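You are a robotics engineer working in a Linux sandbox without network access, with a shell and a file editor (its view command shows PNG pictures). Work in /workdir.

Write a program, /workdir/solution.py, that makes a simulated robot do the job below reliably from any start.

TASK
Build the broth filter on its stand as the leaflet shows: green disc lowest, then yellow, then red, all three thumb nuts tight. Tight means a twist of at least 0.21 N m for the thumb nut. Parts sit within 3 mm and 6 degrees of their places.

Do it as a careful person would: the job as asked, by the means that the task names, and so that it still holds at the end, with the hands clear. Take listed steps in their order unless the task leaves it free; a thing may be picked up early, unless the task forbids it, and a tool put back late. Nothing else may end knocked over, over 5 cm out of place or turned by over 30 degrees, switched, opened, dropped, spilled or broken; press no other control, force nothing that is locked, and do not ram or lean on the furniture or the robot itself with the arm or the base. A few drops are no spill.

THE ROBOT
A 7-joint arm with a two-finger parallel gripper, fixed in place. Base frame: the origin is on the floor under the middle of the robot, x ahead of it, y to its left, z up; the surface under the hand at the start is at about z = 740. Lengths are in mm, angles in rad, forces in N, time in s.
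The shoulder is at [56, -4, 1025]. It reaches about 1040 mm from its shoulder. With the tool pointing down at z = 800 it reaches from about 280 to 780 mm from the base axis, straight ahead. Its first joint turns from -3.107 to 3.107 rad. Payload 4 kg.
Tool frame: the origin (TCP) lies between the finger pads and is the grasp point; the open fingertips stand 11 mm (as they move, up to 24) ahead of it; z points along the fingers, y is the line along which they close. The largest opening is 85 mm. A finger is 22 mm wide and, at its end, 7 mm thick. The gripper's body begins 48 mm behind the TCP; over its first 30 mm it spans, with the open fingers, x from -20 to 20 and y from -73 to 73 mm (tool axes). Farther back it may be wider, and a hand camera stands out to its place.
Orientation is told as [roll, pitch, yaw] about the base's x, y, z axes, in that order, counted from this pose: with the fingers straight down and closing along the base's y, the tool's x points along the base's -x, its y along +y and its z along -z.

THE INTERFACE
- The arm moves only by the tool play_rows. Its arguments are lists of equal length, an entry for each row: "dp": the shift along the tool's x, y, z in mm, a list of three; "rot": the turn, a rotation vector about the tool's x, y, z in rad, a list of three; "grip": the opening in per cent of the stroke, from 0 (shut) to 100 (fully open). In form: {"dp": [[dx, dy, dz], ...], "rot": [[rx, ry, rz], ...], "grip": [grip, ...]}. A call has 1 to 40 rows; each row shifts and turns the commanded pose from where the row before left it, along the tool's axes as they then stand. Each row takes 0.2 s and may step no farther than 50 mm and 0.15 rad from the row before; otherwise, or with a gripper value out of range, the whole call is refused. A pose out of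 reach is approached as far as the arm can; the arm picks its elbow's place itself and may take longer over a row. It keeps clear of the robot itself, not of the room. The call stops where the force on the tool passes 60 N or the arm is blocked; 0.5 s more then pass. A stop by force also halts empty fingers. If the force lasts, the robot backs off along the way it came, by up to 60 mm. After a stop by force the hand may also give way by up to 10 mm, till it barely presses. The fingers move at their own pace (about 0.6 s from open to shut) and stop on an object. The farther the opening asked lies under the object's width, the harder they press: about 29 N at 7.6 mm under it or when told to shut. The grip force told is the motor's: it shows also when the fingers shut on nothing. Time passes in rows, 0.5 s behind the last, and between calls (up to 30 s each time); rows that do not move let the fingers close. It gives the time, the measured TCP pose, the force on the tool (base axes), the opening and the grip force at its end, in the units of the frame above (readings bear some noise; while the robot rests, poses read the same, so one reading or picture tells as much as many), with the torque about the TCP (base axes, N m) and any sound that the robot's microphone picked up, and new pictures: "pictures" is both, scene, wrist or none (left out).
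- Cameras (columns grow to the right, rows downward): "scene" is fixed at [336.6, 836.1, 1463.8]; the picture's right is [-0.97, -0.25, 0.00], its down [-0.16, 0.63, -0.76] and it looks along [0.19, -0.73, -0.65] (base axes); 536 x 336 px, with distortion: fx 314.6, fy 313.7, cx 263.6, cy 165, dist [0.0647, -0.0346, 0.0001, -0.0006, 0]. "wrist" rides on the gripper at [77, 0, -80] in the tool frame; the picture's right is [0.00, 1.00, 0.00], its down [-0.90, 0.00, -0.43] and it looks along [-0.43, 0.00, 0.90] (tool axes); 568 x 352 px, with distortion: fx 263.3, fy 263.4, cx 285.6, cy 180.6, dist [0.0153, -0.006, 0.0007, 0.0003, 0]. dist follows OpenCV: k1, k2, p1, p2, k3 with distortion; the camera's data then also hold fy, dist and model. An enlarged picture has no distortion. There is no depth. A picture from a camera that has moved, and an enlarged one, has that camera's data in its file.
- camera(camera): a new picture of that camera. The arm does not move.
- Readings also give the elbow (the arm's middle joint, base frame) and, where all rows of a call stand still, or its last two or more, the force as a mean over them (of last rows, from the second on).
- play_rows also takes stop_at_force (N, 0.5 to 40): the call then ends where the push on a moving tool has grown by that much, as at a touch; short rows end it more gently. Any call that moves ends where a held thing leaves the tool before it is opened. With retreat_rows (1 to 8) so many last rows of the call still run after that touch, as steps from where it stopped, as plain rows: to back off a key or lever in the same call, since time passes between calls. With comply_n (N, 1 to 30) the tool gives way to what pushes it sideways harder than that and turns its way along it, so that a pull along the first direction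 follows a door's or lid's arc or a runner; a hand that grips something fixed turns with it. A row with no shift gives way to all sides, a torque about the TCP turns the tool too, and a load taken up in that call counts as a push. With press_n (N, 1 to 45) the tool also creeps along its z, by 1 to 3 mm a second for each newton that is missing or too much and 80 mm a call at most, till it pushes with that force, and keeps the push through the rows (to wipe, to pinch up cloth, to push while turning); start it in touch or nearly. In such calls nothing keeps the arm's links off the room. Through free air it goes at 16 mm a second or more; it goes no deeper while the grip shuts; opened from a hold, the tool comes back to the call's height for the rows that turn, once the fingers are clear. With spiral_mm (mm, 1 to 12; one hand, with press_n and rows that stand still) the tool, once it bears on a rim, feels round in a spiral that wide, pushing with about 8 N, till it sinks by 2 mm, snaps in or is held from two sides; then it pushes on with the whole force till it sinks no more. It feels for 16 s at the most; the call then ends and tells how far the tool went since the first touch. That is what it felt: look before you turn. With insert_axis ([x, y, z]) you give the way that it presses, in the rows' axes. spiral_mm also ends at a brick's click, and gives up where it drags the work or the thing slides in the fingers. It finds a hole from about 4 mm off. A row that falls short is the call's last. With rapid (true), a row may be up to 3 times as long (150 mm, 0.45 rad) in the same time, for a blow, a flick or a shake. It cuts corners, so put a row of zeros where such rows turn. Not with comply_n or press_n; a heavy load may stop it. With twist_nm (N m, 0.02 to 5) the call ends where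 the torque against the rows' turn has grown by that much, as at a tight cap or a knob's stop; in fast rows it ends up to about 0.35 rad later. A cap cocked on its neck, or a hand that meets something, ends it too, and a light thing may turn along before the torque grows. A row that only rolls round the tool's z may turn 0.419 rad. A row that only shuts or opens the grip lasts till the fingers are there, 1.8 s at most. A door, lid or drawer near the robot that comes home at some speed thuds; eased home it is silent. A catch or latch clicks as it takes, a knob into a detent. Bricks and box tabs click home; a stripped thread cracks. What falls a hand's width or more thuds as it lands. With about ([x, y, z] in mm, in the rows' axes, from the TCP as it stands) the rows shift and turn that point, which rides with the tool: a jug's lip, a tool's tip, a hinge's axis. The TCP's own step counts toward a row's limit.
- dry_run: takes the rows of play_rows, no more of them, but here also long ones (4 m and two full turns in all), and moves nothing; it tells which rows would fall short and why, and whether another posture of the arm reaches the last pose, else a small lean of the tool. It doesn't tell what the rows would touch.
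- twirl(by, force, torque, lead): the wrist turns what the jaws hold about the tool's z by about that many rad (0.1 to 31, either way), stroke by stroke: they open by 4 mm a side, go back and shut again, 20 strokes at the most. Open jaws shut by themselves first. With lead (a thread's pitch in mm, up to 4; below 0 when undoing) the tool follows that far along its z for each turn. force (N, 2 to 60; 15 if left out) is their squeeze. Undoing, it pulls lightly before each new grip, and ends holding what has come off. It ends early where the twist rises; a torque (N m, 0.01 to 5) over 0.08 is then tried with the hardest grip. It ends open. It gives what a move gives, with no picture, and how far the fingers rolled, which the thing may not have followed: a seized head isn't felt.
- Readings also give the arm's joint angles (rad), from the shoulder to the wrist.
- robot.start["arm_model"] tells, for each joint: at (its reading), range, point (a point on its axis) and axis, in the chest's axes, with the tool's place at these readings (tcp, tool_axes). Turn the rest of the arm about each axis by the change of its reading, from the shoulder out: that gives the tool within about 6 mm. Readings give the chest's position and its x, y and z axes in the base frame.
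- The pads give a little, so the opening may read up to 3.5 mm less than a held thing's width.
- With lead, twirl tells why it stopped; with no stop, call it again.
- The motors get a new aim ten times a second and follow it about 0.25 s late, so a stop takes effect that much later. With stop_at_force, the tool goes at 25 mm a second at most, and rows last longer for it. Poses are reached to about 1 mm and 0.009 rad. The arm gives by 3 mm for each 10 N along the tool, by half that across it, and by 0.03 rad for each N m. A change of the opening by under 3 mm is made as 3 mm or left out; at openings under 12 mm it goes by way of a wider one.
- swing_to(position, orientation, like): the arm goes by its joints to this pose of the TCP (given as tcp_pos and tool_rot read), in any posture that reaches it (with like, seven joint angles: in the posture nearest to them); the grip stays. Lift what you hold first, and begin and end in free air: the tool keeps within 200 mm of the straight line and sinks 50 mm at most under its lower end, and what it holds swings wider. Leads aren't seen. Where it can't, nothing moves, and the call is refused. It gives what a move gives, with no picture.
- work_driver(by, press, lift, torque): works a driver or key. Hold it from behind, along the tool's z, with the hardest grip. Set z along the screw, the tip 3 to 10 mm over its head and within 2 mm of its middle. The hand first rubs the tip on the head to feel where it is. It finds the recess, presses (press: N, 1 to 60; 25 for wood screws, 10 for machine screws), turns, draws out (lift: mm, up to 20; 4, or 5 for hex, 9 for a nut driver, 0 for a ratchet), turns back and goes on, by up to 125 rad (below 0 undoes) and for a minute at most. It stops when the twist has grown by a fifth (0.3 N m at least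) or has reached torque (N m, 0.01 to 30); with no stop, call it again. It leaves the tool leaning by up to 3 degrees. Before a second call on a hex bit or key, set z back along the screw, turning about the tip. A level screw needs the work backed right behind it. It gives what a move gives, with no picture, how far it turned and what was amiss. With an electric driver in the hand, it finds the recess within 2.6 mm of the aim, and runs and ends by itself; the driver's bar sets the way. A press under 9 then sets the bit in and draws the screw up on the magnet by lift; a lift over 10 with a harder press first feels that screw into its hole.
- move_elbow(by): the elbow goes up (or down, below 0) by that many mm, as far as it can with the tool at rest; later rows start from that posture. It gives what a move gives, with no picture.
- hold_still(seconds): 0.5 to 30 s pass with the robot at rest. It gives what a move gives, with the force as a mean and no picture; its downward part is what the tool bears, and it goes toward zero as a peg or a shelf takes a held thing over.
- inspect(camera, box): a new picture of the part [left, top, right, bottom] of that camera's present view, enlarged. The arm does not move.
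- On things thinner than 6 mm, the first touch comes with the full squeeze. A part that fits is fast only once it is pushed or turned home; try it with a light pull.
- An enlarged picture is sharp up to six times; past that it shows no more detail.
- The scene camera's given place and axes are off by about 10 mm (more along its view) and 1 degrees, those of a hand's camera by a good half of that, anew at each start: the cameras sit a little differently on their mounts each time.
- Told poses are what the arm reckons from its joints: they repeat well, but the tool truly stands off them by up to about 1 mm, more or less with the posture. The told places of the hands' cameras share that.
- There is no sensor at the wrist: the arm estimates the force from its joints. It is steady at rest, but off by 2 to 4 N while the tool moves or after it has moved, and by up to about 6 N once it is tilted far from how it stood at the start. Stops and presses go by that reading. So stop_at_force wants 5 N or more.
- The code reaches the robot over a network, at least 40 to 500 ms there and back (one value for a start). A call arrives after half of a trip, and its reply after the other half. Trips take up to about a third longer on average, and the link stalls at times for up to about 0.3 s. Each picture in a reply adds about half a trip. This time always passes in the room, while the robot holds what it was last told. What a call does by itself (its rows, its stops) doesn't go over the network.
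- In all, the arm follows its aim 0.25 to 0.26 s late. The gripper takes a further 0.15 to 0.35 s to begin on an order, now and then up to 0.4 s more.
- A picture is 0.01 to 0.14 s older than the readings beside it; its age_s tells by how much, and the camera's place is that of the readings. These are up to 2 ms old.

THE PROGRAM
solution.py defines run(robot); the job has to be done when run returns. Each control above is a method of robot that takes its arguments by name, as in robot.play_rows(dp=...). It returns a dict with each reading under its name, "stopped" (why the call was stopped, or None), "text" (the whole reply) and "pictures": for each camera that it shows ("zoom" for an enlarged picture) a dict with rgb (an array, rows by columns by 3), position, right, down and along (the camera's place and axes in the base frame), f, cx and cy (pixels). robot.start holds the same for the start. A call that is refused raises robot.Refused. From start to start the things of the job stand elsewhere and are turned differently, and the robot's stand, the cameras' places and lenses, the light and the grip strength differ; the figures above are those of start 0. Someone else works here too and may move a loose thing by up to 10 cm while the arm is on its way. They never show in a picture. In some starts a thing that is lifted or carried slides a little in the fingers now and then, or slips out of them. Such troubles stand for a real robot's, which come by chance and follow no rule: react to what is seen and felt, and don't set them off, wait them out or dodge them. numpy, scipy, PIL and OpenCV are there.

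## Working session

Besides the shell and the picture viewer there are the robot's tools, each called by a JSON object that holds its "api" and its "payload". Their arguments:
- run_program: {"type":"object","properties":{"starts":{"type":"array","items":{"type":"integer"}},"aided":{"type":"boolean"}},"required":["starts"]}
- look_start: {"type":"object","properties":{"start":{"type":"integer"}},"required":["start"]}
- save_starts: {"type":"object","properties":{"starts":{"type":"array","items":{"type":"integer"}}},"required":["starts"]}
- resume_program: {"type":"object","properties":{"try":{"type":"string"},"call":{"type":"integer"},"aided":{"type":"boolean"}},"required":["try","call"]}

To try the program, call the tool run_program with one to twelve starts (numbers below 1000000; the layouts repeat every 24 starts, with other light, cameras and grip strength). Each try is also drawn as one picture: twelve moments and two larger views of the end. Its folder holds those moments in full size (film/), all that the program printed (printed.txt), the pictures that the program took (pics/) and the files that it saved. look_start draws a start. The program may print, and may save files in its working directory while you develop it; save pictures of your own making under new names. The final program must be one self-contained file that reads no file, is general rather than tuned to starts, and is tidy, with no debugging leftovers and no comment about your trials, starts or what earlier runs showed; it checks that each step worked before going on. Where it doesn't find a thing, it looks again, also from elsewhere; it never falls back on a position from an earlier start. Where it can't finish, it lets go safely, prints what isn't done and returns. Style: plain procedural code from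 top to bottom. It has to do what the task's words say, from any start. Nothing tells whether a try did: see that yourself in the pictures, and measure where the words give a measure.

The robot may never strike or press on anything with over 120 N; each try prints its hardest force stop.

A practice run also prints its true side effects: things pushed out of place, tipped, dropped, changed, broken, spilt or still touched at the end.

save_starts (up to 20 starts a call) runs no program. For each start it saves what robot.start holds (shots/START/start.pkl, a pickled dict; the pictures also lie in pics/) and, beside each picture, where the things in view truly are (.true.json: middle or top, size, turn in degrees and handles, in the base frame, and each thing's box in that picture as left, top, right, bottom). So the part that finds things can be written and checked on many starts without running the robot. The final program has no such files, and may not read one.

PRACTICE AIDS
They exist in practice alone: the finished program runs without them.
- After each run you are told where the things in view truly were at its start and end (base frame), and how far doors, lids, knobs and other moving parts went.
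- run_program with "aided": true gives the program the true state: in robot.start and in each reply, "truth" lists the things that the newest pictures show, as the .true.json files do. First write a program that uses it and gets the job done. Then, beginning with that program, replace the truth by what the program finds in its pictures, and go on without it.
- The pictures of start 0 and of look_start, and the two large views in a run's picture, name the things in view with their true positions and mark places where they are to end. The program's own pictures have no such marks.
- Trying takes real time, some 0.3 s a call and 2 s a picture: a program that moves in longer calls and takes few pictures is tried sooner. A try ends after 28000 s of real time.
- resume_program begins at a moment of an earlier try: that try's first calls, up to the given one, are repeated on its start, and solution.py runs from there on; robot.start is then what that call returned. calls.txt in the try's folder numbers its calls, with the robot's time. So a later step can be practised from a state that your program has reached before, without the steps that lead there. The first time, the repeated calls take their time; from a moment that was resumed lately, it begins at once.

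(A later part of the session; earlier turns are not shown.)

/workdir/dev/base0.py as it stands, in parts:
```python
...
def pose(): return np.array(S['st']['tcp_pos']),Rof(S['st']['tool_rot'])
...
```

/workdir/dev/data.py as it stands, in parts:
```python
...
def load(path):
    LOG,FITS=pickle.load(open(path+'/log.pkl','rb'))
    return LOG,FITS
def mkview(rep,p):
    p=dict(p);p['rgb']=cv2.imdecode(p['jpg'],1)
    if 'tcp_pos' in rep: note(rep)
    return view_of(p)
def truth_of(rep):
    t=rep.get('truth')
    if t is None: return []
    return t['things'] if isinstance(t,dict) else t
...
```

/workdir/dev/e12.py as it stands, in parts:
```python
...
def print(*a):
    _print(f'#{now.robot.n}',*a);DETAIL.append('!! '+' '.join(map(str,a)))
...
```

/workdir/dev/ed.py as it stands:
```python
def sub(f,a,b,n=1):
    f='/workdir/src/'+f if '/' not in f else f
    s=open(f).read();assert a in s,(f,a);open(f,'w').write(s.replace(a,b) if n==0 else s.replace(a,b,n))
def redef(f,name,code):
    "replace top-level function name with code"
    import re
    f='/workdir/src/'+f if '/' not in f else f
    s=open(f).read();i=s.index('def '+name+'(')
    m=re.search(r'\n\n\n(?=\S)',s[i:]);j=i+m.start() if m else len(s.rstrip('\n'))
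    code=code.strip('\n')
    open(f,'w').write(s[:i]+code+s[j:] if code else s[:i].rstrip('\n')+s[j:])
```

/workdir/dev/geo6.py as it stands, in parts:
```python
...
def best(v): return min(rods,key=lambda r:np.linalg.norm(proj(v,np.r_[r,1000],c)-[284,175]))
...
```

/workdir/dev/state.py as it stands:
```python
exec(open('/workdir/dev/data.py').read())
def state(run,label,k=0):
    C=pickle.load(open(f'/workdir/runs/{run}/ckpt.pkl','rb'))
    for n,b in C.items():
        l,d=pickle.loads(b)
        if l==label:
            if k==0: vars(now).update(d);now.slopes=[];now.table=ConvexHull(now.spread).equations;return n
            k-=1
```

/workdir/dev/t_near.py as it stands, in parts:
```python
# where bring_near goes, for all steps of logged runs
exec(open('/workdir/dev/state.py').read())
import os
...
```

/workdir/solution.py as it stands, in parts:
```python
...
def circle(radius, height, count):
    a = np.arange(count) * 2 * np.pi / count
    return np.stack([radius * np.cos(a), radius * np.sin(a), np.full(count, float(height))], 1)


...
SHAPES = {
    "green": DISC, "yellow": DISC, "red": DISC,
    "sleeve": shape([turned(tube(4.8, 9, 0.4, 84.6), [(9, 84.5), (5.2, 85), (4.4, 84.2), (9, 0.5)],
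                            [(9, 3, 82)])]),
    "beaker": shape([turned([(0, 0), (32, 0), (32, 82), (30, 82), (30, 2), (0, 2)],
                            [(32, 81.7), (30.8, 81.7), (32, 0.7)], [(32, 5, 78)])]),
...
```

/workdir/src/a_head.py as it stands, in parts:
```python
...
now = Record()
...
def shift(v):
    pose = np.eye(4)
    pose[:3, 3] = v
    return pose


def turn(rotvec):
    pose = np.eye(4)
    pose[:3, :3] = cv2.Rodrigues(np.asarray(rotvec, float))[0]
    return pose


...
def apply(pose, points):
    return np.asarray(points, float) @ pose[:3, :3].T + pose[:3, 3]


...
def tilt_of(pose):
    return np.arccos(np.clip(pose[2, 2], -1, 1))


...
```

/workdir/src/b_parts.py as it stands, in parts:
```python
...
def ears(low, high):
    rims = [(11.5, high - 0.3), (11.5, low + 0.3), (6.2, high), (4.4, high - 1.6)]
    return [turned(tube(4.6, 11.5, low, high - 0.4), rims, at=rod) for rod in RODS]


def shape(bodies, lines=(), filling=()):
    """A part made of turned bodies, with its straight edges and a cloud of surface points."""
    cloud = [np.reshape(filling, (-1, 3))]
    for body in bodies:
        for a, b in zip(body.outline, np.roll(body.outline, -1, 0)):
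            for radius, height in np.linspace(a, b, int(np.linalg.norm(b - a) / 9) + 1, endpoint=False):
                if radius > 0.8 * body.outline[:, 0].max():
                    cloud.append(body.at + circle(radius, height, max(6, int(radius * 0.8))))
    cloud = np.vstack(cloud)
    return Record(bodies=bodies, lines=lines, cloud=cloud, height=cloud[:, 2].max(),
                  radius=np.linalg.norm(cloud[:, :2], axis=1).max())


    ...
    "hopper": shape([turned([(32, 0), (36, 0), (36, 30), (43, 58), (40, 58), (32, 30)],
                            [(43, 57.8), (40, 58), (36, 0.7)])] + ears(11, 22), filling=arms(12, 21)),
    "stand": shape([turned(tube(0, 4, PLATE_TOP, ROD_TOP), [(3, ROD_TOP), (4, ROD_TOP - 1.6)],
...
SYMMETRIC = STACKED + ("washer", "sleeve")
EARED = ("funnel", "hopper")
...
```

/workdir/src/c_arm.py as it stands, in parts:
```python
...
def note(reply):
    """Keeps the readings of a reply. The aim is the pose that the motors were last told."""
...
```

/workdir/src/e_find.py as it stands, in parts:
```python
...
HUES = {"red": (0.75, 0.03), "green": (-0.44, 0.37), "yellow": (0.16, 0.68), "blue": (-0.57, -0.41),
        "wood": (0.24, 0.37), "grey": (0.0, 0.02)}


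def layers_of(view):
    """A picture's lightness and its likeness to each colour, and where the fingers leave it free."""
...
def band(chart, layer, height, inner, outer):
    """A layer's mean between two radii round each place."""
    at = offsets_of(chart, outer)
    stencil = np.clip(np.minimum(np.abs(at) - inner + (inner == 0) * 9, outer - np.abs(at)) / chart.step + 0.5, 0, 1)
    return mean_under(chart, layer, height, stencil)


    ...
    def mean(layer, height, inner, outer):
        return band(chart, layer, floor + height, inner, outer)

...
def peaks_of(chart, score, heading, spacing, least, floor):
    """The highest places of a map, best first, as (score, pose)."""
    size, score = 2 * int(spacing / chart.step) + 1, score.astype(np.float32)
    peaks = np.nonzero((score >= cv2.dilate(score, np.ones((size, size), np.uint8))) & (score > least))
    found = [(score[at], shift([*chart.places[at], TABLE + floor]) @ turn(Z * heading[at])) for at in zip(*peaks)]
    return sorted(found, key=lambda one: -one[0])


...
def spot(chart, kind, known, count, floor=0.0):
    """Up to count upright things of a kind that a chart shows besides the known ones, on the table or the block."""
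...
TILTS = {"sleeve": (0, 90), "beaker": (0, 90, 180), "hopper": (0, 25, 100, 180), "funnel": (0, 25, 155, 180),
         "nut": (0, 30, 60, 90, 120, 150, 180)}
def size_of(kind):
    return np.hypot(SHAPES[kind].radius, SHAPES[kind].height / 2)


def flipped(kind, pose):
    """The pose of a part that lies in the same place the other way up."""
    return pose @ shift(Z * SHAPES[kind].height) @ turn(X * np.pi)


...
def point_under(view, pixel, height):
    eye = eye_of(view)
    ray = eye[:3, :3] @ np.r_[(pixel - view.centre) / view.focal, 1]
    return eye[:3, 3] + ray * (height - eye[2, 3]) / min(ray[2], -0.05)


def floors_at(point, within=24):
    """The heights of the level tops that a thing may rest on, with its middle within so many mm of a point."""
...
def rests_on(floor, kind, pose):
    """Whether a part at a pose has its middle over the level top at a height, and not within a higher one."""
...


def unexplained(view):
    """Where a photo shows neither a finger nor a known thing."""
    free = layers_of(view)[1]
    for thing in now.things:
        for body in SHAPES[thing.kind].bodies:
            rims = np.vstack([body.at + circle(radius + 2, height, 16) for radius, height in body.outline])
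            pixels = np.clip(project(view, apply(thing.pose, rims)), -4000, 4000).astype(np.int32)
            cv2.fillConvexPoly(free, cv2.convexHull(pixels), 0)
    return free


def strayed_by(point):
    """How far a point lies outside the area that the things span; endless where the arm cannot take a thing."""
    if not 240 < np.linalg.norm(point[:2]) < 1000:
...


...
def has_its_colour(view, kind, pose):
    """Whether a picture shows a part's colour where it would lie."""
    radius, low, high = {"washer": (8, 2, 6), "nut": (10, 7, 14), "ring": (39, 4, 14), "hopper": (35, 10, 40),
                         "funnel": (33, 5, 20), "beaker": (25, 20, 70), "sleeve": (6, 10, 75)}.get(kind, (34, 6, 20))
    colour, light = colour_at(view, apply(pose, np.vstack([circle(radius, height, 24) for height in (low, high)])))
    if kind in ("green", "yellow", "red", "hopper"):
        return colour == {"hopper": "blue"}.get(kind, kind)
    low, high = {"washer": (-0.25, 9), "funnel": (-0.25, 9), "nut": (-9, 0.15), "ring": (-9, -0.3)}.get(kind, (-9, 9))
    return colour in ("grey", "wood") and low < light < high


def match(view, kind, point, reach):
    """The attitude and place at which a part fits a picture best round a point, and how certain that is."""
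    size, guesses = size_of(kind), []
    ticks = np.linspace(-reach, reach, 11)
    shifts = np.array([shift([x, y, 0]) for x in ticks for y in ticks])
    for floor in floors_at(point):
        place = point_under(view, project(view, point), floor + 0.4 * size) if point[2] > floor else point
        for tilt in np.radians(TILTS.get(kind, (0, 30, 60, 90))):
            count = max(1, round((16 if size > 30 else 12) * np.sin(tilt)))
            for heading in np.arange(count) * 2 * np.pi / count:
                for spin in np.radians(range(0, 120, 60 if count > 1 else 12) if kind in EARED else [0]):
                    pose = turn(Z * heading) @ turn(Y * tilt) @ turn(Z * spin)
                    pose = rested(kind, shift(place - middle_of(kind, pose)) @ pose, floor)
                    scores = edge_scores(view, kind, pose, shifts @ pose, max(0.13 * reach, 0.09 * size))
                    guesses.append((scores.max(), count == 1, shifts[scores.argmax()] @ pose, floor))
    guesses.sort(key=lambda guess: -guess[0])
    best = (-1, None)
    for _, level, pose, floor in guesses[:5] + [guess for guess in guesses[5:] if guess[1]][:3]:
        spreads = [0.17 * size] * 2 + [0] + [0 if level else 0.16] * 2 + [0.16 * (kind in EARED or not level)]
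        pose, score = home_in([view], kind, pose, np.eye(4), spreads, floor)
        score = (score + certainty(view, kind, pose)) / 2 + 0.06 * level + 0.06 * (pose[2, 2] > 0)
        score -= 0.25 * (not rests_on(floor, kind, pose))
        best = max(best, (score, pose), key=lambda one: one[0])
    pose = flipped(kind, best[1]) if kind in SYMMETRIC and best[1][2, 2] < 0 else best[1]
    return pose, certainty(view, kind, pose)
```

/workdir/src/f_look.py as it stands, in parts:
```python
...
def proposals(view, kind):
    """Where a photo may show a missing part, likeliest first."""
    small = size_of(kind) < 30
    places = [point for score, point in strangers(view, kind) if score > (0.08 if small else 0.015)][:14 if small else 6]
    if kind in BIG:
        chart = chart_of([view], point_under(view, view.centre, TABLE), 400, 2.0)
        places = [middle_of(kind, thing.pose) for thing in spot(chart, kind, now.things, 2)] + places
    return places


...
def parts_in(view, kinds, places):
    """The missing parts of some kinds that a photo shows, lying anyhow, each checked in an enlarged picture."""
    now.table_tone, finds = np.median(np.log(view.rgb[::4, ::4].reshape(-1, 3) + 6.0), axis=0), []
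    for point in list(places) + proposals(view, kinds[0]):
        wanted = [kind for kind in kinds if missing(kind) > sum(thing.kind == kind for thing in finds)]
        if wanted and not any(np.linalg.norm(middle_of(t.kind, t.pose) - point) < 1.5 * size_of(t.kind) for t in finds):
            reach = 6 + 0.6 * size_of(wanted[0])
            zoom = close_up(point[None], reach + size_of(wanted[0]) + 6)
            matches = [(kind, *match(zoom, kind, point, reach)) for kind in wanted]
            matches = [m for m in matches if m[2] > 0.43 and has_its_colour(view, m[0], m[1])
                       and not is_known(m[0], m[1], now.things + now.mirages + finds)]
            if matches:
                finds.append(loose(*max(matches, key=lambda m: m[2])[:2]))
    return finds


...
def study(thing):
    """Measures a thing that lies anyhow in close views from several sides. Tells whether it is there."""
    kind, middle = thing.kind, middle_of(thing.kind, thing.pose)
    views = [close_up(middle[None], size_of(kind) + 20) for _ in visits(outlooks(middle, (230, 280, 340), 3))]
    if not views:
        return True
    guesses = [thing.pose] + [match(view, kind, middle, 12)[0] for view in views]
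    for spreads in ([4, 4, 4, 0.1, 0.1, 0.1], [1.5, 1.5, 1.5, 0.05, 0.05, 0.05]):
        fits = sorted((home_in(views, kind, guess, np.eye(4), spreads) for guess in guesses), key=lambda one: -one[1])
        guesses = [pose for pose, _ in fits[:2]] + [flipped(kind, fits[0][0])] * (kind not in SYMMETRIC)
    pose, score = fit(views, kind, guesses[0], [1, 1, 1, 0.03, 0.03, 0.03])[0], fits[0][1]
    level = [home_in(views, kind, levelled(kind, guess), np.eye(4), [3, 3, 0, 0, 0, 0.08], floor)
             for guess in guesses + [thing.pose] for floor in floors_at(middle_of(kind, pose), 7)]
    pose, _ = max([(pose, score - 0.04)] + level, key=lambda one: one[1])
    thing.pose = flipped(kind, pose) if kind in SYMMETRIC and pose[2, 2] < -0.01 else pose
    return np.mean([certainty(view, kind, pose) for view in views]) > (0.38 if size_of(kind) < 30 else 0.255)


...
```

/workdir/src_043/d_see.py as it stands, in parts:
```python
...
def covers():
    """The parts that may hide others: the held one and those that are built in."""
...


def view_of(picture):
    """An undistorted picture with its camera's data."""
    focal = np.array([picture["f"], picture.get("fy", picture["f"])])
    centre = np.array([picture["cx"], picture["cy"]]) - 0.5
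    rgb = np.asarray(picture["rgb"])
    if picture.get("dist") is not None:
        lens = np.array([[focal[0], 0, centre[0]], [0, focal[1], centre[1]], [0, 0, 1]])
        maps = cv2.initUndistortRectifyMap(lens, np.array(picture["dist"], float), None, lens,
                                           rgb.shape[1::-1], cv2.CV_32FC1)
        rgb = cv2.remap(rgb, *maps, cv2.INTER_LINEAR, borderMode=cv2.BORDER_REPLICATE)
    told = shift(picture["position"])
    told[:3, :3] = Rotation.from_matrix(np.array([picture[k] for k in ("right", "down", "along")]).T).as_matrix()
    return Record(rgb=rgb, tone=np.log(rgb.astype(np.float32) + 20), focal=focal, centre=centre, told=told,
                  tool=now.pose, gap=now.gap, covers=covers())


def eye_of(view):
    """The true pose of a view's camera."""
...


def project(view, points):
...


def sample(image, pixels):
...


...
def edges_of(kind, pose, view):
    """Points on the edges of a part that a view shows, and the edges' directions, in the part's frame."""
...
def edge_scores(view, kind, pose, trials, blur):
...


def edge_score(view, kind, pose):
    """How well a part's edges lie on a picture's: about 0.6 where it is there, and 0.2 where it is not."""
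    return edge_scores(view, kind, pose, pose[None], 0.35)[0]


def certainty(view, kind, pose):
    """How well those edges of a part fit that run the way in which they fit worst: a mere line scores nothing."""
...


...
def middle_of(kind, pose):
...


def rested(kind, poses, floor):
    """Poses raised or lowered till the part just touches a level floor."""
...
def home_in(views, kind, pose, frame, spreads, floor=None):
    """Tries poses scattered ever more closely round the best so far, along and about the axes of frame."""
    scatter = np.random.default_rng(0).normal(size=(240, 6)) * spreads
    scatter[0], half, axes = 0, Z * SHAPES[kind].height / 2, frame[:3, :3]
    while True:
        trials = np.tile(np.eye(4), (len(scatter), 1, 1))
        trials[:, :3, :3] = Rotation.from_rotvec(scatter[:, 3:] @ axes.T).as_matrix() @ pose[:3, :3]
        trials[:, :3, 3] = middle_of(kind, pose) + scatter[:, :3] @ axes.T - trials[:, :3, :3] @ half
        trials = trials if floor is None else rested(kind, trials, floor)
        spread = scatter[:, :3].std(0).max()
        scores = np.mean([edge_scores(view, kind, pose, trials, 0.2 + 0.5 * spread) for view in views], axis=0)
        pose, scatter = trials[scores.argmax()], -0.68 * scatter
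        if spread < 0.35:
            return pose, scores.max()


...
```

View /workdir/runs/044_start50/film.png

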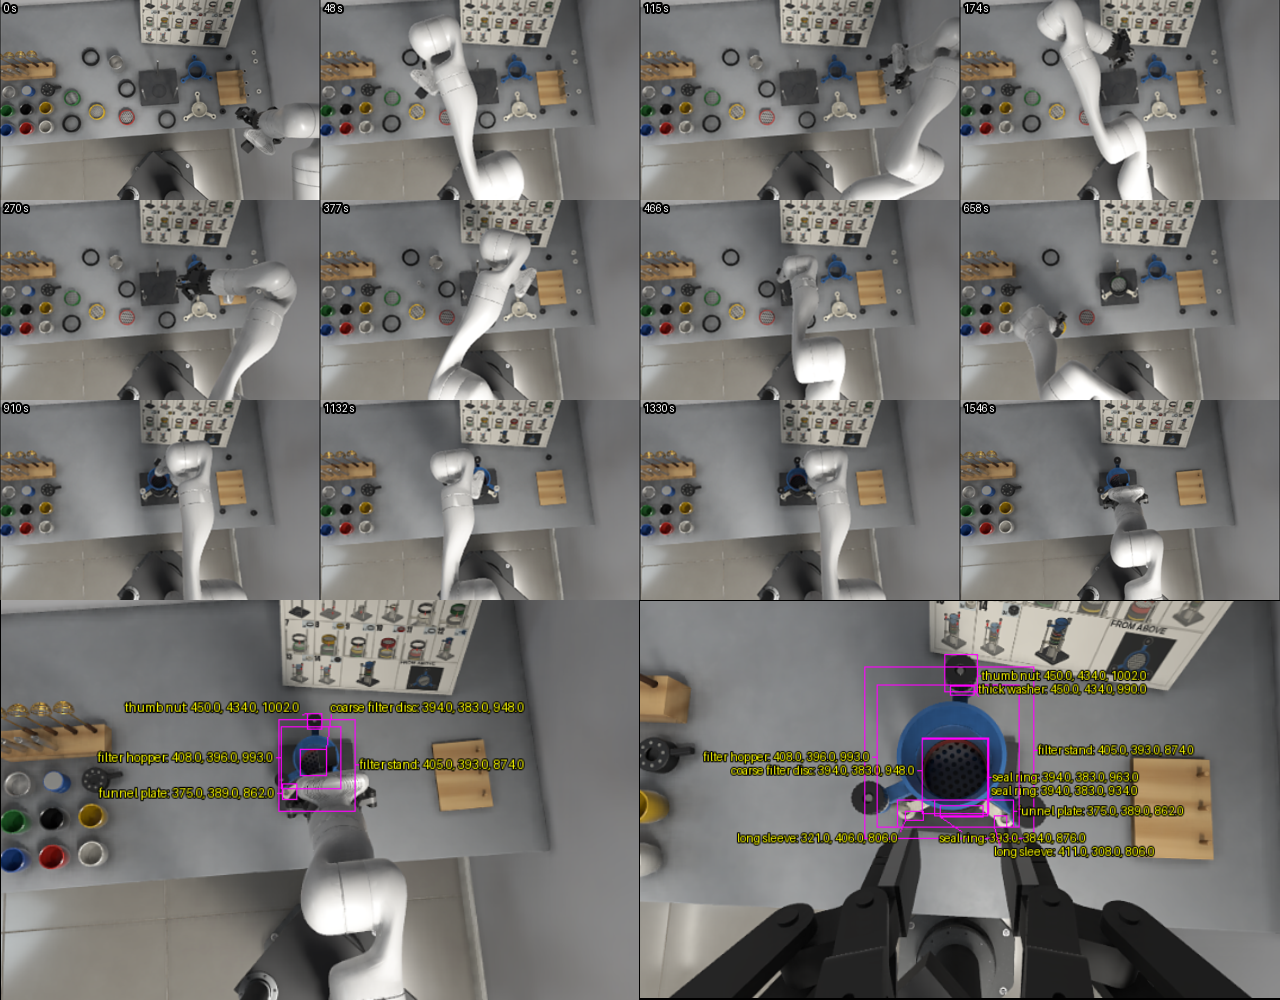

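```bash
cd /workdir && cp solution.py final_044.py && python - <<'E'
exec(open('/workdir/dev/data.py').read())
for kind,com in (('hopper',27),('funnel',8)):
    P=np.vstack([b.at+circle(r,h,72) for b in SHAPES[kind].bodies for r,h in b.outline]);H=ConvexHull(P);c=Z*com;seen=set()
    for eq,s in zip(H.equations,H.simplices):
        n=eq[:3];p=c-(n@c+eq[3])*n;A=np.vstack([P[s].T,np.ones(3)]);w=np.linalg.lstsq(A,np.r_[p,1],rcond=None)[0]
        if w.min()>-0.02:
            k=(round(np.degrees(np.arccos(-n[2]))),round(np.degrees(np.arctan2(n[1],n[0])))%120,round(-(n@c+eq[3])))
            if k not in seen: seen.add(k);print(kind,'tilt,down-dir,com height',k,w.round(2))
E
python dev/pics.py 4 0.7 039_start9:322 :326 :330 :334 :338 :341 :344 :346
```

```text
hopper tilt,down-dir,com height (100, 60, 48) [0.31 0.38 0.31]
hopper tilt,down-dir,com height (180, 0, 31) [ 0.5 -0.   0.5]
hopper tilt,down-dir,com height (0, 0, 27) [ 0.5  0.5 -0. ]
funnel tilt,down-dir,com height (90, 60, 50) [0.5  0.25 0.25]
funnel tilt,down-dir,com height (90, 60, 49) [0.25 0.25 0.5 ]
funnel tilt,down-dir,com height (0, 60, 8) [0.37 0.34 0.29]
funnel tilt,down-dir,com height (180, 60, 18) [ 0.5 -0.   0.5]
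```

View /tmp/m.png

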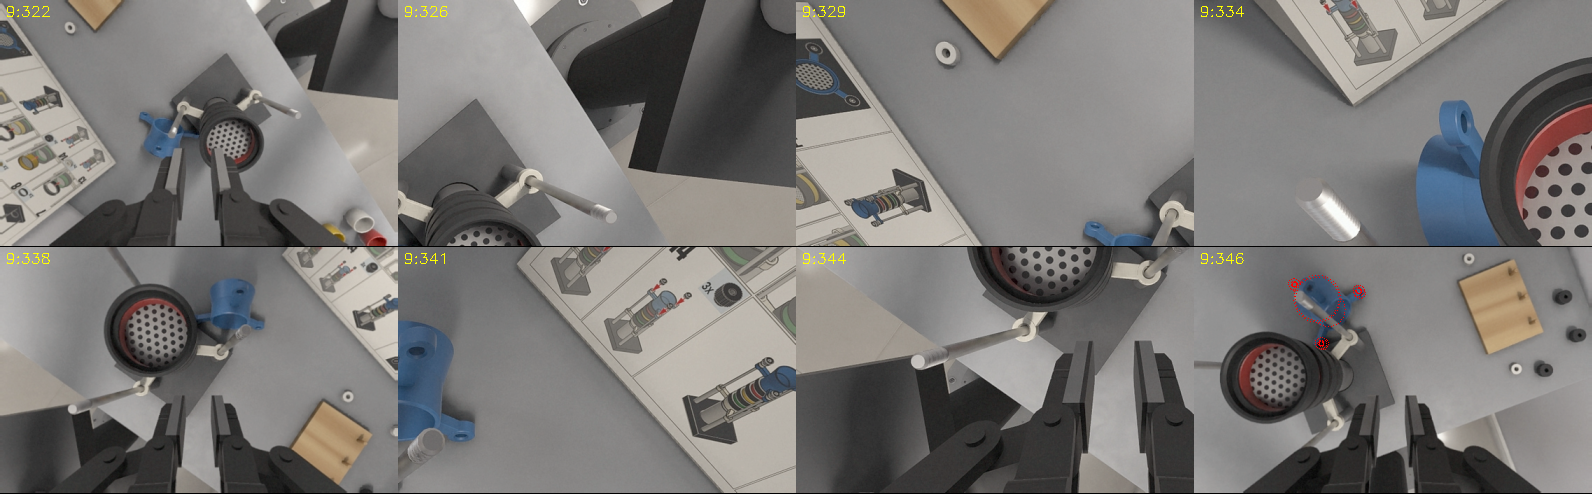

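```bash
cd /workdir && cat > dev/t_side.py <<'E'
exec(open('/workdir/dev/state.py').read())
import time
LOG,FITS=load('/workdir/runs/039_start9');state('039_start9',12);now.doubt=1.5
now.things=[t for t in now.things if t.kind!='hopper'];ims=[]
for m,name,kw,rep,pics in LOG:
    if 'tcp_pos' in rep: note(rep)
    if name=='camera' and 320<m<420:
        v=mkview(rep,pics['wrist']);T=[u for u in truth_of(rep) if 'hopper' in u['name']]
        if not T: continue
        c=np.array(T[0]['centre']);P=proposals(v,'hopper');d=[np.linalg.norm((p-c)[:2]).round() for p in P]
        i=int(np.argmin(d));t0=time.time();pose,s=match(v,'hopper',P[i],6+0.6*size_of('hopper'))
        print(m,c,T[0]['tilt'],np.array(d),middle_of('hopper',pose).round(),round(np.degrees(tilt_of(pose))),'c%.2f e%.2f'%(s,edge_score(v,'hopper',pose)),'%.1fs'%(time.time()-t0))
        u=project(v,c);im=cv2.resize(v.rgb[...,::-1],None,fx=2.5,fy=2.5,interpolation=cv2.INTER_CUBIC)
        for q in project(v,apply(pose,edges_of('hopper',pose,v)[0])): cv2.circle(im,tuple(np.round((q+.5)*2.5).astype(int).tolist()),1,(0,0,255),-1)
        ims.append(cv2.getRectSubPix(im,(300,300),tuple((u*2.5).tolist())))
cv2.imwrite('/tmp/m.png',np.hstack(ims[:6]))
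E
python - <<'E'
exec(open('/workdir/dev/ed.py').read())
sub('f_look.py','''        places = [middle_of(kind, thing.pose) for thing in spot(chart, kind, now.things, 2)] + places
''','''        if kind in COLOURS:
            share = np.nan_to_num(band(chart, COLOURS[kind], 35, 0, 36))
            places = [pose[:3, 3] for _, pose in peaks_of(chart, share, 0 * share, 50, 0.12, 35)
                      if strayed_by(pose[:3, 3]) < 250][:3] + places
        places = [middle_of(kind, thing.pose) for thing in spot(chart, kind, now.things, 2)] + places
''')
sub('e_find.py','''        "wood": (0.24, 0.37), "grey": (0.0, 0.02)}
''','''        "wood": (0.24, 0.37), "grey": (0.0, 0.02)}
COLOURS = {"green": "green", "yellow": "yellow", "red": "red", "hopper": "blue"}
''')
sub('e_find.py','''    if kind in ("green", "yellow", "red", "hopper"):
        return colour == {"hopper": "blue"}.get(kind, kind)''','''    if kind in COLOURS:
        return colour == COLOURS[kind]''')
E
python dev/t_side.py
```

```text
322 [509. 353. 778.] 99 [ 33. 632.  36. 316. 318. 298. 401.] [474. 337. 769.] 0 c0.23 e0.25 1.4s
332 [509. 353. 778.] 99 [ 35. 220. 370. 316.] [486. 379. 769.] 180 c0.17 e0.28 2.1s
338 [509. 353. 778.] 99 [ 20.  11. 205. 289. 288. 366.] [532. 359. 769.] 0 c0.16 e0.17 2.0s
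346 [509. 353. 778.] 99 [ 37.  39. 303. 323. 400.] [480. 375. 769.] 0 c0.25 e0.29 2.3s
352 [509. 353. 778.] 99 [ 17.  25. 212. 560. 280. 296.] [484. 301. 769.] 0 c0.16 e0.20 1.9s
359 [509. 353. 778.] 99 [348. 371. 194. 208.] [431. 250. 793.] 0 c0.13 e0.18 3.0s
365 [509. 353. 778.] 99 [ 21. 576. 530.  36. 228. 340.] [526. 314. 769.] 0 c0.21 e0.27 2.0s
371 [509. 353. 778.] 99 [  9. 321.  37. 296. 409.] [503. 306. 769.] 180 c0.16 e0.29 1.8s
377 [509. 353. 778.] 99 [ 63.  61. 204. 342. 434. 413.] [530. 361. 769.] 0 c0.29 e0.33 1.8s
384 [509. 353. 778.] 99 [ 60. 542. 283.  66.] [500. 318. 769.] 0 c0.33 e0.35 1.9s
389 [509. 353. 778.] 99 [ 21. 607. 592.  22.] [504. 356. 795.] 104 c0.15 e0.45 2.0s
393 [509. 353. 778.] 99 [575. 389. 723. 348.] [392. 118. 829.] 79 c0.90 e0.90 1.7s
400 [509. 353. 778.] 99 [617. 732. 225.  77.] [445. 274. 793.] 0 c0.20 e0.27 2.1s
406 [509. 353. 778.] 99 [ 27.  62. 412. 395. 406.] [533. 361. 769.] 0 c0.25 e0.29 1.6s
413 [509. 353. 778.] 99 [599. 107.] [416. 359. 827.] 90 c0.14 e0.57 2.6sTraceback (most recent call last):
  File "/workdir/dev/t_side.py", line 11, in <module>
    i=int(np.argmin(d));t0=time.time();pose,s=match(v,'hopper',P[i],6+0.6*size_of('hopper'))
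          ~~~~~~~~~^^^
    return _wrapfunc(a, 'argmin', axis=axis, out=out, **kwds)
    return _wrapit(obj, method, *args, **kwds)
    result = getattr(arr, method)(*args, **kwds)
ValueError: attempt to get argmin of an empty sequence
```

View /tmp/m.png

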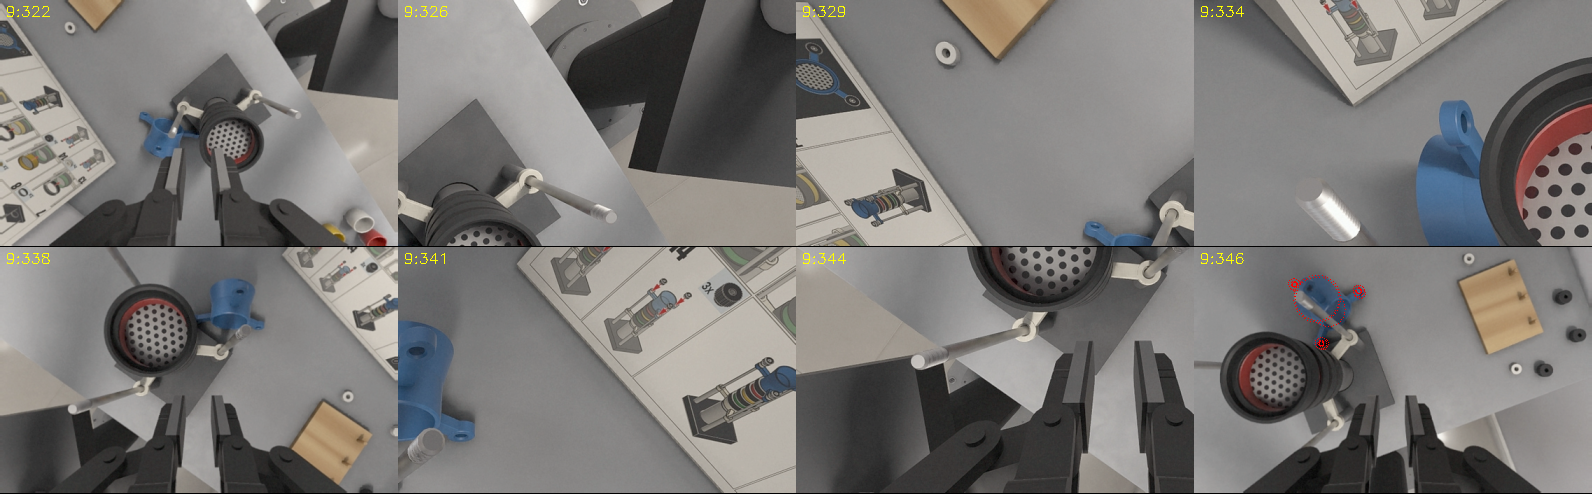

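```bash
cd /workdir && python - <<'E'
exec(open('/workdir/dev/ed.py').read())
redef('e_find.py','unexplained','''
def paint(image, view, kind, pose, value, wider=0):
    """Fills the outlines that a part's bodies have in a view."""
    for body in SHAPES[kind].bodies:
        rims = np.vstack([body.at + circle(radius + wider, height, 16) for radius, height in body.outline])
        pixels = np.clip(project(view, apply(pose, rims)), -4000, 4000).astype(np.int32)
        cv2.fillConvexPoly(image, cv2.convexHull(pixels), value)
    return image


def unexplained(view):
    """Where a photo shows neither a finger nor a known thing."""
    free = layers_of(view)[1]
    for thing in now.things:
        paint(free, view, thing.kind, thing.pose, 0, 2)
    return free
''')
sub('e_find.py','''def match(view, kind, point, reach):''','''def colour_map(view, kind):
    """1 where a picture shows a part's colour, -1 where it shows another, and 0 where it cannot tell."""
    tone = np.log(cv2.GaussianBlur(view.rgb.astype(np.float32), (0, 0), 1.5) + 6) - now.table_tone
    hue = np.array(HUES[COLOURS[kind]])
    share = (tone[..., :2] - tone[..., 1:]) @ hue / (hue @ hue)
    aside = np.linalg.norm(tone[..., :2] - tone[..., 1:] - share[..., None] * hue, axis=-1)
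    shown = np.clip(4 * (share - 2 * np.maximum(aside - 0.15, 0)) - 1.6, -1, 1).astype(np.float32)
    return np.where(shown > 0, shown, shown * unexplained(view))


def fill_scores(view, colours, kind, pose, shifts):
    """For shifts of a part: how much more of its colour than of others lies within its outline; about 1 at best."""
    middle = middle_of(kind, pose)
    pixels = 4 * np.argwhere(paint(np.zeros_like(colours), view, kind, pose, 1)[::4, ::4])[:, ::-1]
    if len(pixels) == 0:
        return np.zeros(len(shifts))
    moved = project(view, middle + shifts[:, :3, 3]) - project(view, middle)
    area = 7000 * (view.focal[0] / np.linalg.norm(middle - eye_of(view)[:3, 3]) / 4) ** 2
    return sample(colours, pixels + moved[:, None]).sum(1) / area


def match(view, kind, point, reach):''')
sub('e_find.py','''    ticks = np.linspace(-reach, reach, 11)
    shifts = np.array([shift([x, y, 0]) for x in ticks for y in ticks])
    for floor in floors_at(point):''','''    ticks = np.linspace(-reach, reach, 11)
    shifts = np.array([shift([x, y, 0]) for x in ticks for y in ticks])
    colours = colour_map(view, kind) if kind == "hopper" else None

    def filling(pose, shifts):
        return np.zeros(1) if colours is None else 1.5 * fill_scores(view, colours, kind, pose, shifts)

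    for floor in floors_at(point):''')
sub('e_find.py','''                    guesses.append((scores.max(), count == 1''','''                    scores = scores + filling(pose, shifts)
                    guesses.append((scores.max(), count == 1''')
sub('e_find.py','''        score -= 0.25 * (not rests_on(floor, kind, pose))''','''        score += filling(pose, np.eye(4)[None])[0] - 0.25 * (not rests_on(floor, kind, pose))''')
sub('/workdir/dev/t_side.py',"        i=int(np.argmin(d));","        if not d or min(d)>70: continue\n        now.table_tone=np.median(np.log(v.rgb[::4,::4].reshape(-1,3)+6.0),axis=0);i=int(np.argmin(d));")
sub('/workdir/dev/t_side.py',"cv2.imwrite('/tmp/m.png',np.hstack(ims[:6]))","cv2.imwrite('/tmp/m.png',np.vstack([np.hstack(ims[:5]),np.hstack(ims[5:10])]))")
E
python dev/t_side.py
```

```text
322 [509. 353. 778.] 99 [ 33. 632.  36. 316. 318. 298. 401.] [528. 363. 769.] 0 c0.18 e0.25 2.1s
332 [509. 353. 778.] 99 [ 35. 220. 370. 316.] [523. 349. 791.] 50 c0.31 e0.42 2.3s
338 [509. 353. 778.] 99 [ 20.  11. 205. 289. 288. 366.] [535. 359. 769.] 0 c0.14 e0.19 2.4s
346 [509. 353. 778.] 99 [ 37.  39. 303. 323. 400.] [527. 347. 789.] 95 c0.33 e0.36 2.1s
352 [509. 353. 778.] 99 [ 17.  25. 212. 560. 280. 296.] [510. 353. 802.] 109 c0.12 e0.56 2.3s
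365 [509. 353. 778.] 99 [ 21. 576. 530.  36. 228. 340.] [533. 351. 769.] 180 c0.11 e0.21 2.3s
371 [509. 353. 778.] 99 [  9. 321.  37. 296. 409.] [532. 355. 769.] 0 c0.14 e0.21 2.2s
377 [509. 353. 778.] 99 [ 63.  61. 204. 342. 434. 413.] [535. 364. 769.] 0 c0.27 e0.32 1.9s
384 [509. 353. 778.] 99 [ 60. 542. 283.  66.] [539. 344. 769.] 0 c0.06 e0.19 1.6s
389 [509. 353. 778.] 99 [ 21. 607. 592.  22.] [504. 358. 802.] 107 c0.04 e0.55 2.2s
406 [509. 353. 778.] 99 [ 27.  62. 412. 395. 406.] [518. 375. 769.] 180 c0.17 e0.20 2.1s
```

View /tmp/m.png

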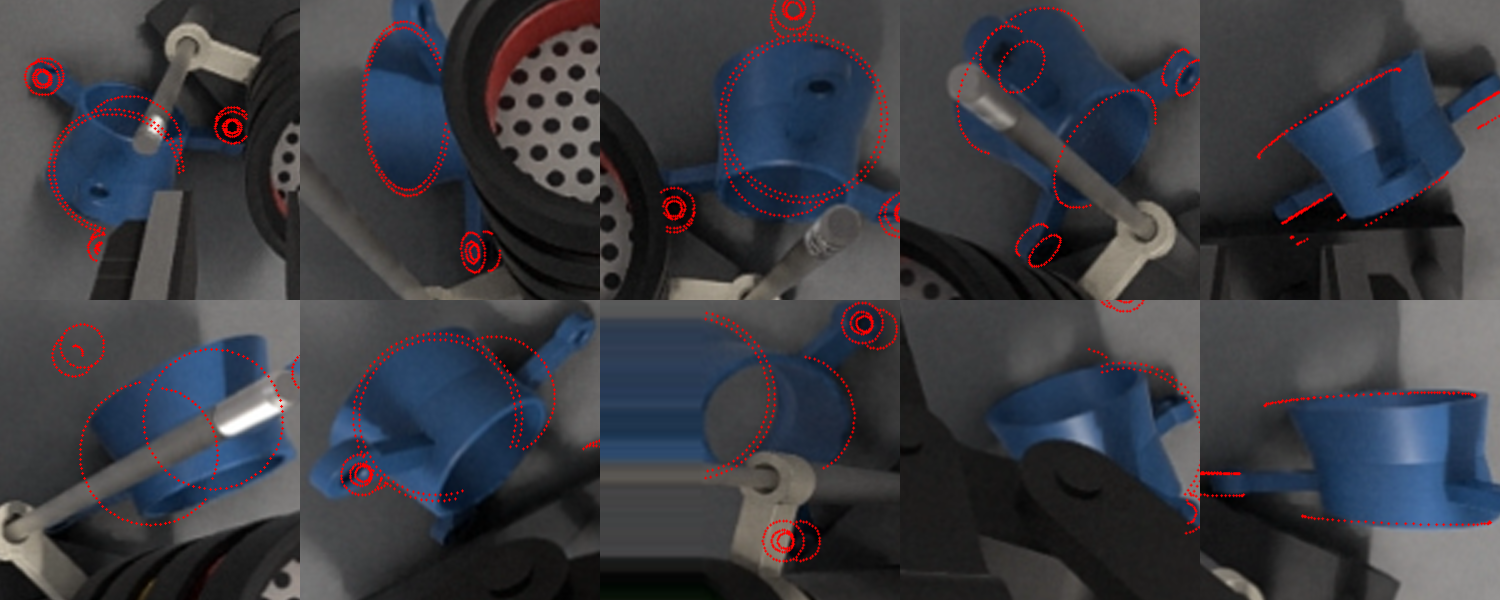

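```bash
cd /workdir && python - <<'E'
exec(open('/workdir/dev/ed.py').read())
redef('e_find.py','paint','')
redef('e_find.py','fill_scores','')
redef('e_find.py','colour_map','')
redef('e_find.py','unexplained','''
def unexplained(view):
    """Where a photo shows neither a finger nor a known thing."""
    free = layers_of(view)[1]
    for thing in now.things:
        for body in SHAPES[thing.kind].bodies:
            rims = np.vstack([body.at + circle(radius + 2, height, 16) for radius, height in body.outline])
            pixels = np.clip(project(view, apply(thing.pose, rims)), -4000, 4000).astype(np.int32)
            cv2.fillConvexPoly(free, cv2.convexHull(pixels), 0)
    return free
''')
redef('e_find.py','match','''
def tinted(view, kind):
    """A view that also knows where it shows a part's colour (1), where another (-1), and where it cannot tell (0)."""
    if kind != "hopper":
        return view
    tone = np.log(cv2.GaussianBlur(view.rgb.astype(np.float32), (0, 0), 1.0) + 6) - now.table_tone
    hue = np.array(HUES[COLOURS[kind]])
    shown = np.clip(5 * (tone[..., :2] - tone[..., 1:]) @ hue / (hue @ hue) - 1.5, -1, 1).astype(np.float32)
    tint = cv2.dilate(np.where(shown > 0, shown, shown * unexplained(view)), np.ones((3, 3)))
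    return Record(**{**vars(view), "tint": np.pad(tint[1:-1, 1:-1], 1)})


def match(views, kind, point, reach):
    """The attitude and place at which a part fits some pictures best round a point, and how certain that is."""
    size, guesses, views = size_of(kind), [], [tinted(view, kind) for view in views]
    ticks = np.linspace(-reach, reach, 11)
    shifts = np.array([shift([x, y, 0]) for x in ticks for y in ticks])
    for floor in floors_at(point):
        place = point_under(views[0], project(views[0], point), floor + 0.4 * size) if point[2] > floor else point
        for tilt in np.radians(TILTS.get(kind, (0, 30, 60, 90))):
            count = max(1, round((24 if kind in EARED else 16 if size > 30 else 12) * np.sin(tilt)))
            spins = [0] if kind not in EARED else range(0, 120, 12) if count == 1 else (0, 60) if count < 20 else [60]
            for heading, spin in product(np.arange(count) * 2 * np.pi / count, np.radians(spins)):
                pose = turn(Z * heading) @ turn(Y * tilt) @ turn(Z * spin)
                pose = rested(kind, shift(place - middle_of(kind, pose)) @ pose, floor)
                scores = likelihoods(views, kind, pose, shifts @ pose, max(0.13 * reach, 0.09 * size))
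                guesses.append((scores.max(), count == 1, shifts[scores.argmax()] @ pose, floor))
    guesses.sort(key=lambda guess: -guess[0])
    best = (-1, None, 0)
    for _, level, pose, floor in guesses[:5] + [guess for guess in guesses[5:] if guess[1]][:3]:
        lean = 0 if level else 0.08 if kind in EARED else 0.16
        spreads = [min(0.17 * size, 9)] * 2 + [0, lean, lean, 0.16 * (kind in EARED or not level)]
        pose, score = home_in(views, kind, pose, np.eye(4), spreads, floor)
        sure = np.mean([certainty(view, kind, pose) for view in views])
        score = (score + sure) / 2 + 0.06 * level + 0.06 * (pose[2, 2] > 0) - 0.25 * (not rests_on(floor, kind, pose))
        best = max(best, (score, pose, sure), key=lambda one: one[0])
    return flipped(kind, best[1]) if kind in SYMMETRIC and best[1][2, 2] < 0 else best[1], best[2]
''')
sub('d_see.py','''def edge_score(view, kind, pose):''','''def likelihoods(views, kind, pose, trials, blur):
    """How well trial poses fit some views by their edges and, where a view has a tint, by their colour."""
    scores = [edge_scores(view, kind, pose, trials, blur) for view in views]
    for view, score in zip(views, scores):
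        if view.tint is not None:
            points = SHAPES[kind].core @ trials[:, :3, :3].transpose(0, 2, 1) + trials[:, None, :3, 3]
            score += sample(view.tint, project(view, points)).mean(1)
    return np.mean(scores, axis=0)


def edge_score(view, kind, pose):''')
sub('d_see.py','''        scores = np.mean([edge_scores(view, kind, pose, trials, 0.2 + 0.5 * spread) for view in views], axis=0)''','''        scores = likelihoods(views, kind, pose, trials, 0.2 + 0.5 * spread)''')
sub('d_see.py','tool=now.pose, gap=now.gap, covers=covers())','tool=now.pose, gap=now.gap, covers=covers(), tint=None)')
sub('b_parts.py','''    return Record(bodies=bodies, lines=lines, cloud=cloud, height=cloud[:, 2].max(),''','''    core = np.vstack([np.reshape(filling, (-1, 3))] + [body.at + circle(radius - 2, height, int(radius / 2))
                                                       for body in bodies for radius, height in body.rims])
    return Record(bodies=bodies, lines=lines, cloud=cloud, core=core, height=cloud[:, 2].max(),''')
sub('b_parts.py','''[(43, 57.8), (40, 58), (36, 0.7)])] + ears(11, 22)''','''[(43, 57.8), (40, 58), (36, 0.7), (32, 0)], [(36, 2, 29)])] + ears(11, 22)''')
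sub('f_look.py','match(zoom, kind, point, reach)','match([zoom], kind, point, reach)')
sub('f_look.py','[match(view, kind, middle, 12)[0] for view in views]','[match([view], kind, middle, 12)[0] for view in views]')
sub('/workdir/dev/t_side.py',"match(v,'hopper'","match([v],'hopper'")
E
python dev/t_side.py
```

```text
322 [509. 353. 778.] 99 [ 33. 632.  36. 316. 318. 298. 401.] [526. 349. 790.] 98 c0.39 e0.41 2.2s
332 [509. 353. 778.] 99 [ 35. 220. 370. 316.] [524. 348. 789.] 41 c0.31 e0.41 2.3s
338 [509. 353. 778.] 99 [ 20.  11. 205. 289. 288. 366.] [528. 350. 788.] 100 c0.37 e0.42 2.4s
346 [509. 353. 778.] 99 [ 37.  39. 303. 323. 400.] [527. 349. 788.] 99 c0.36 e0.40 2.3s
352 [509. 353. 778.] 99 [ 17.  25. 212. 560. 280. 296.] [525. 349. 788.] 100 c0.34 e0.46 2.2s
365 [509. 353. 778.] 99 [ 21. 576. 530.  36. 228. 340.] [524. 347. 788.] 99 c0.34 e0.47 2.4s
371 [509. 353. 778.] 99 [  9. 321.  37. 296. 409.] [526. 351. 788.] 99 c0.44 e0.52 2.1s
377 [509. 353. 778.] 99 [ 63.  61. 204. 342. 434. 413.] [528. 349. 788.] 102 c0.35 e0.37 2.3s
384 [509. 353. 778.] 99 [ 60. 542. 283.  66.] [510. 338. 769.] 0 c0.21 e0.33 1.6s
389 [509. 353. 778.] 99 [ 21. 607. 592.  22.] [522. 348. 788.] 100 c0.17 e0.47 2.2s
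406 [509. 353. 778.] 99 [ 27.  62. 412. 395. 406.] [529. 349. 789.] 98 c0.45 e0.50 2.0s
```

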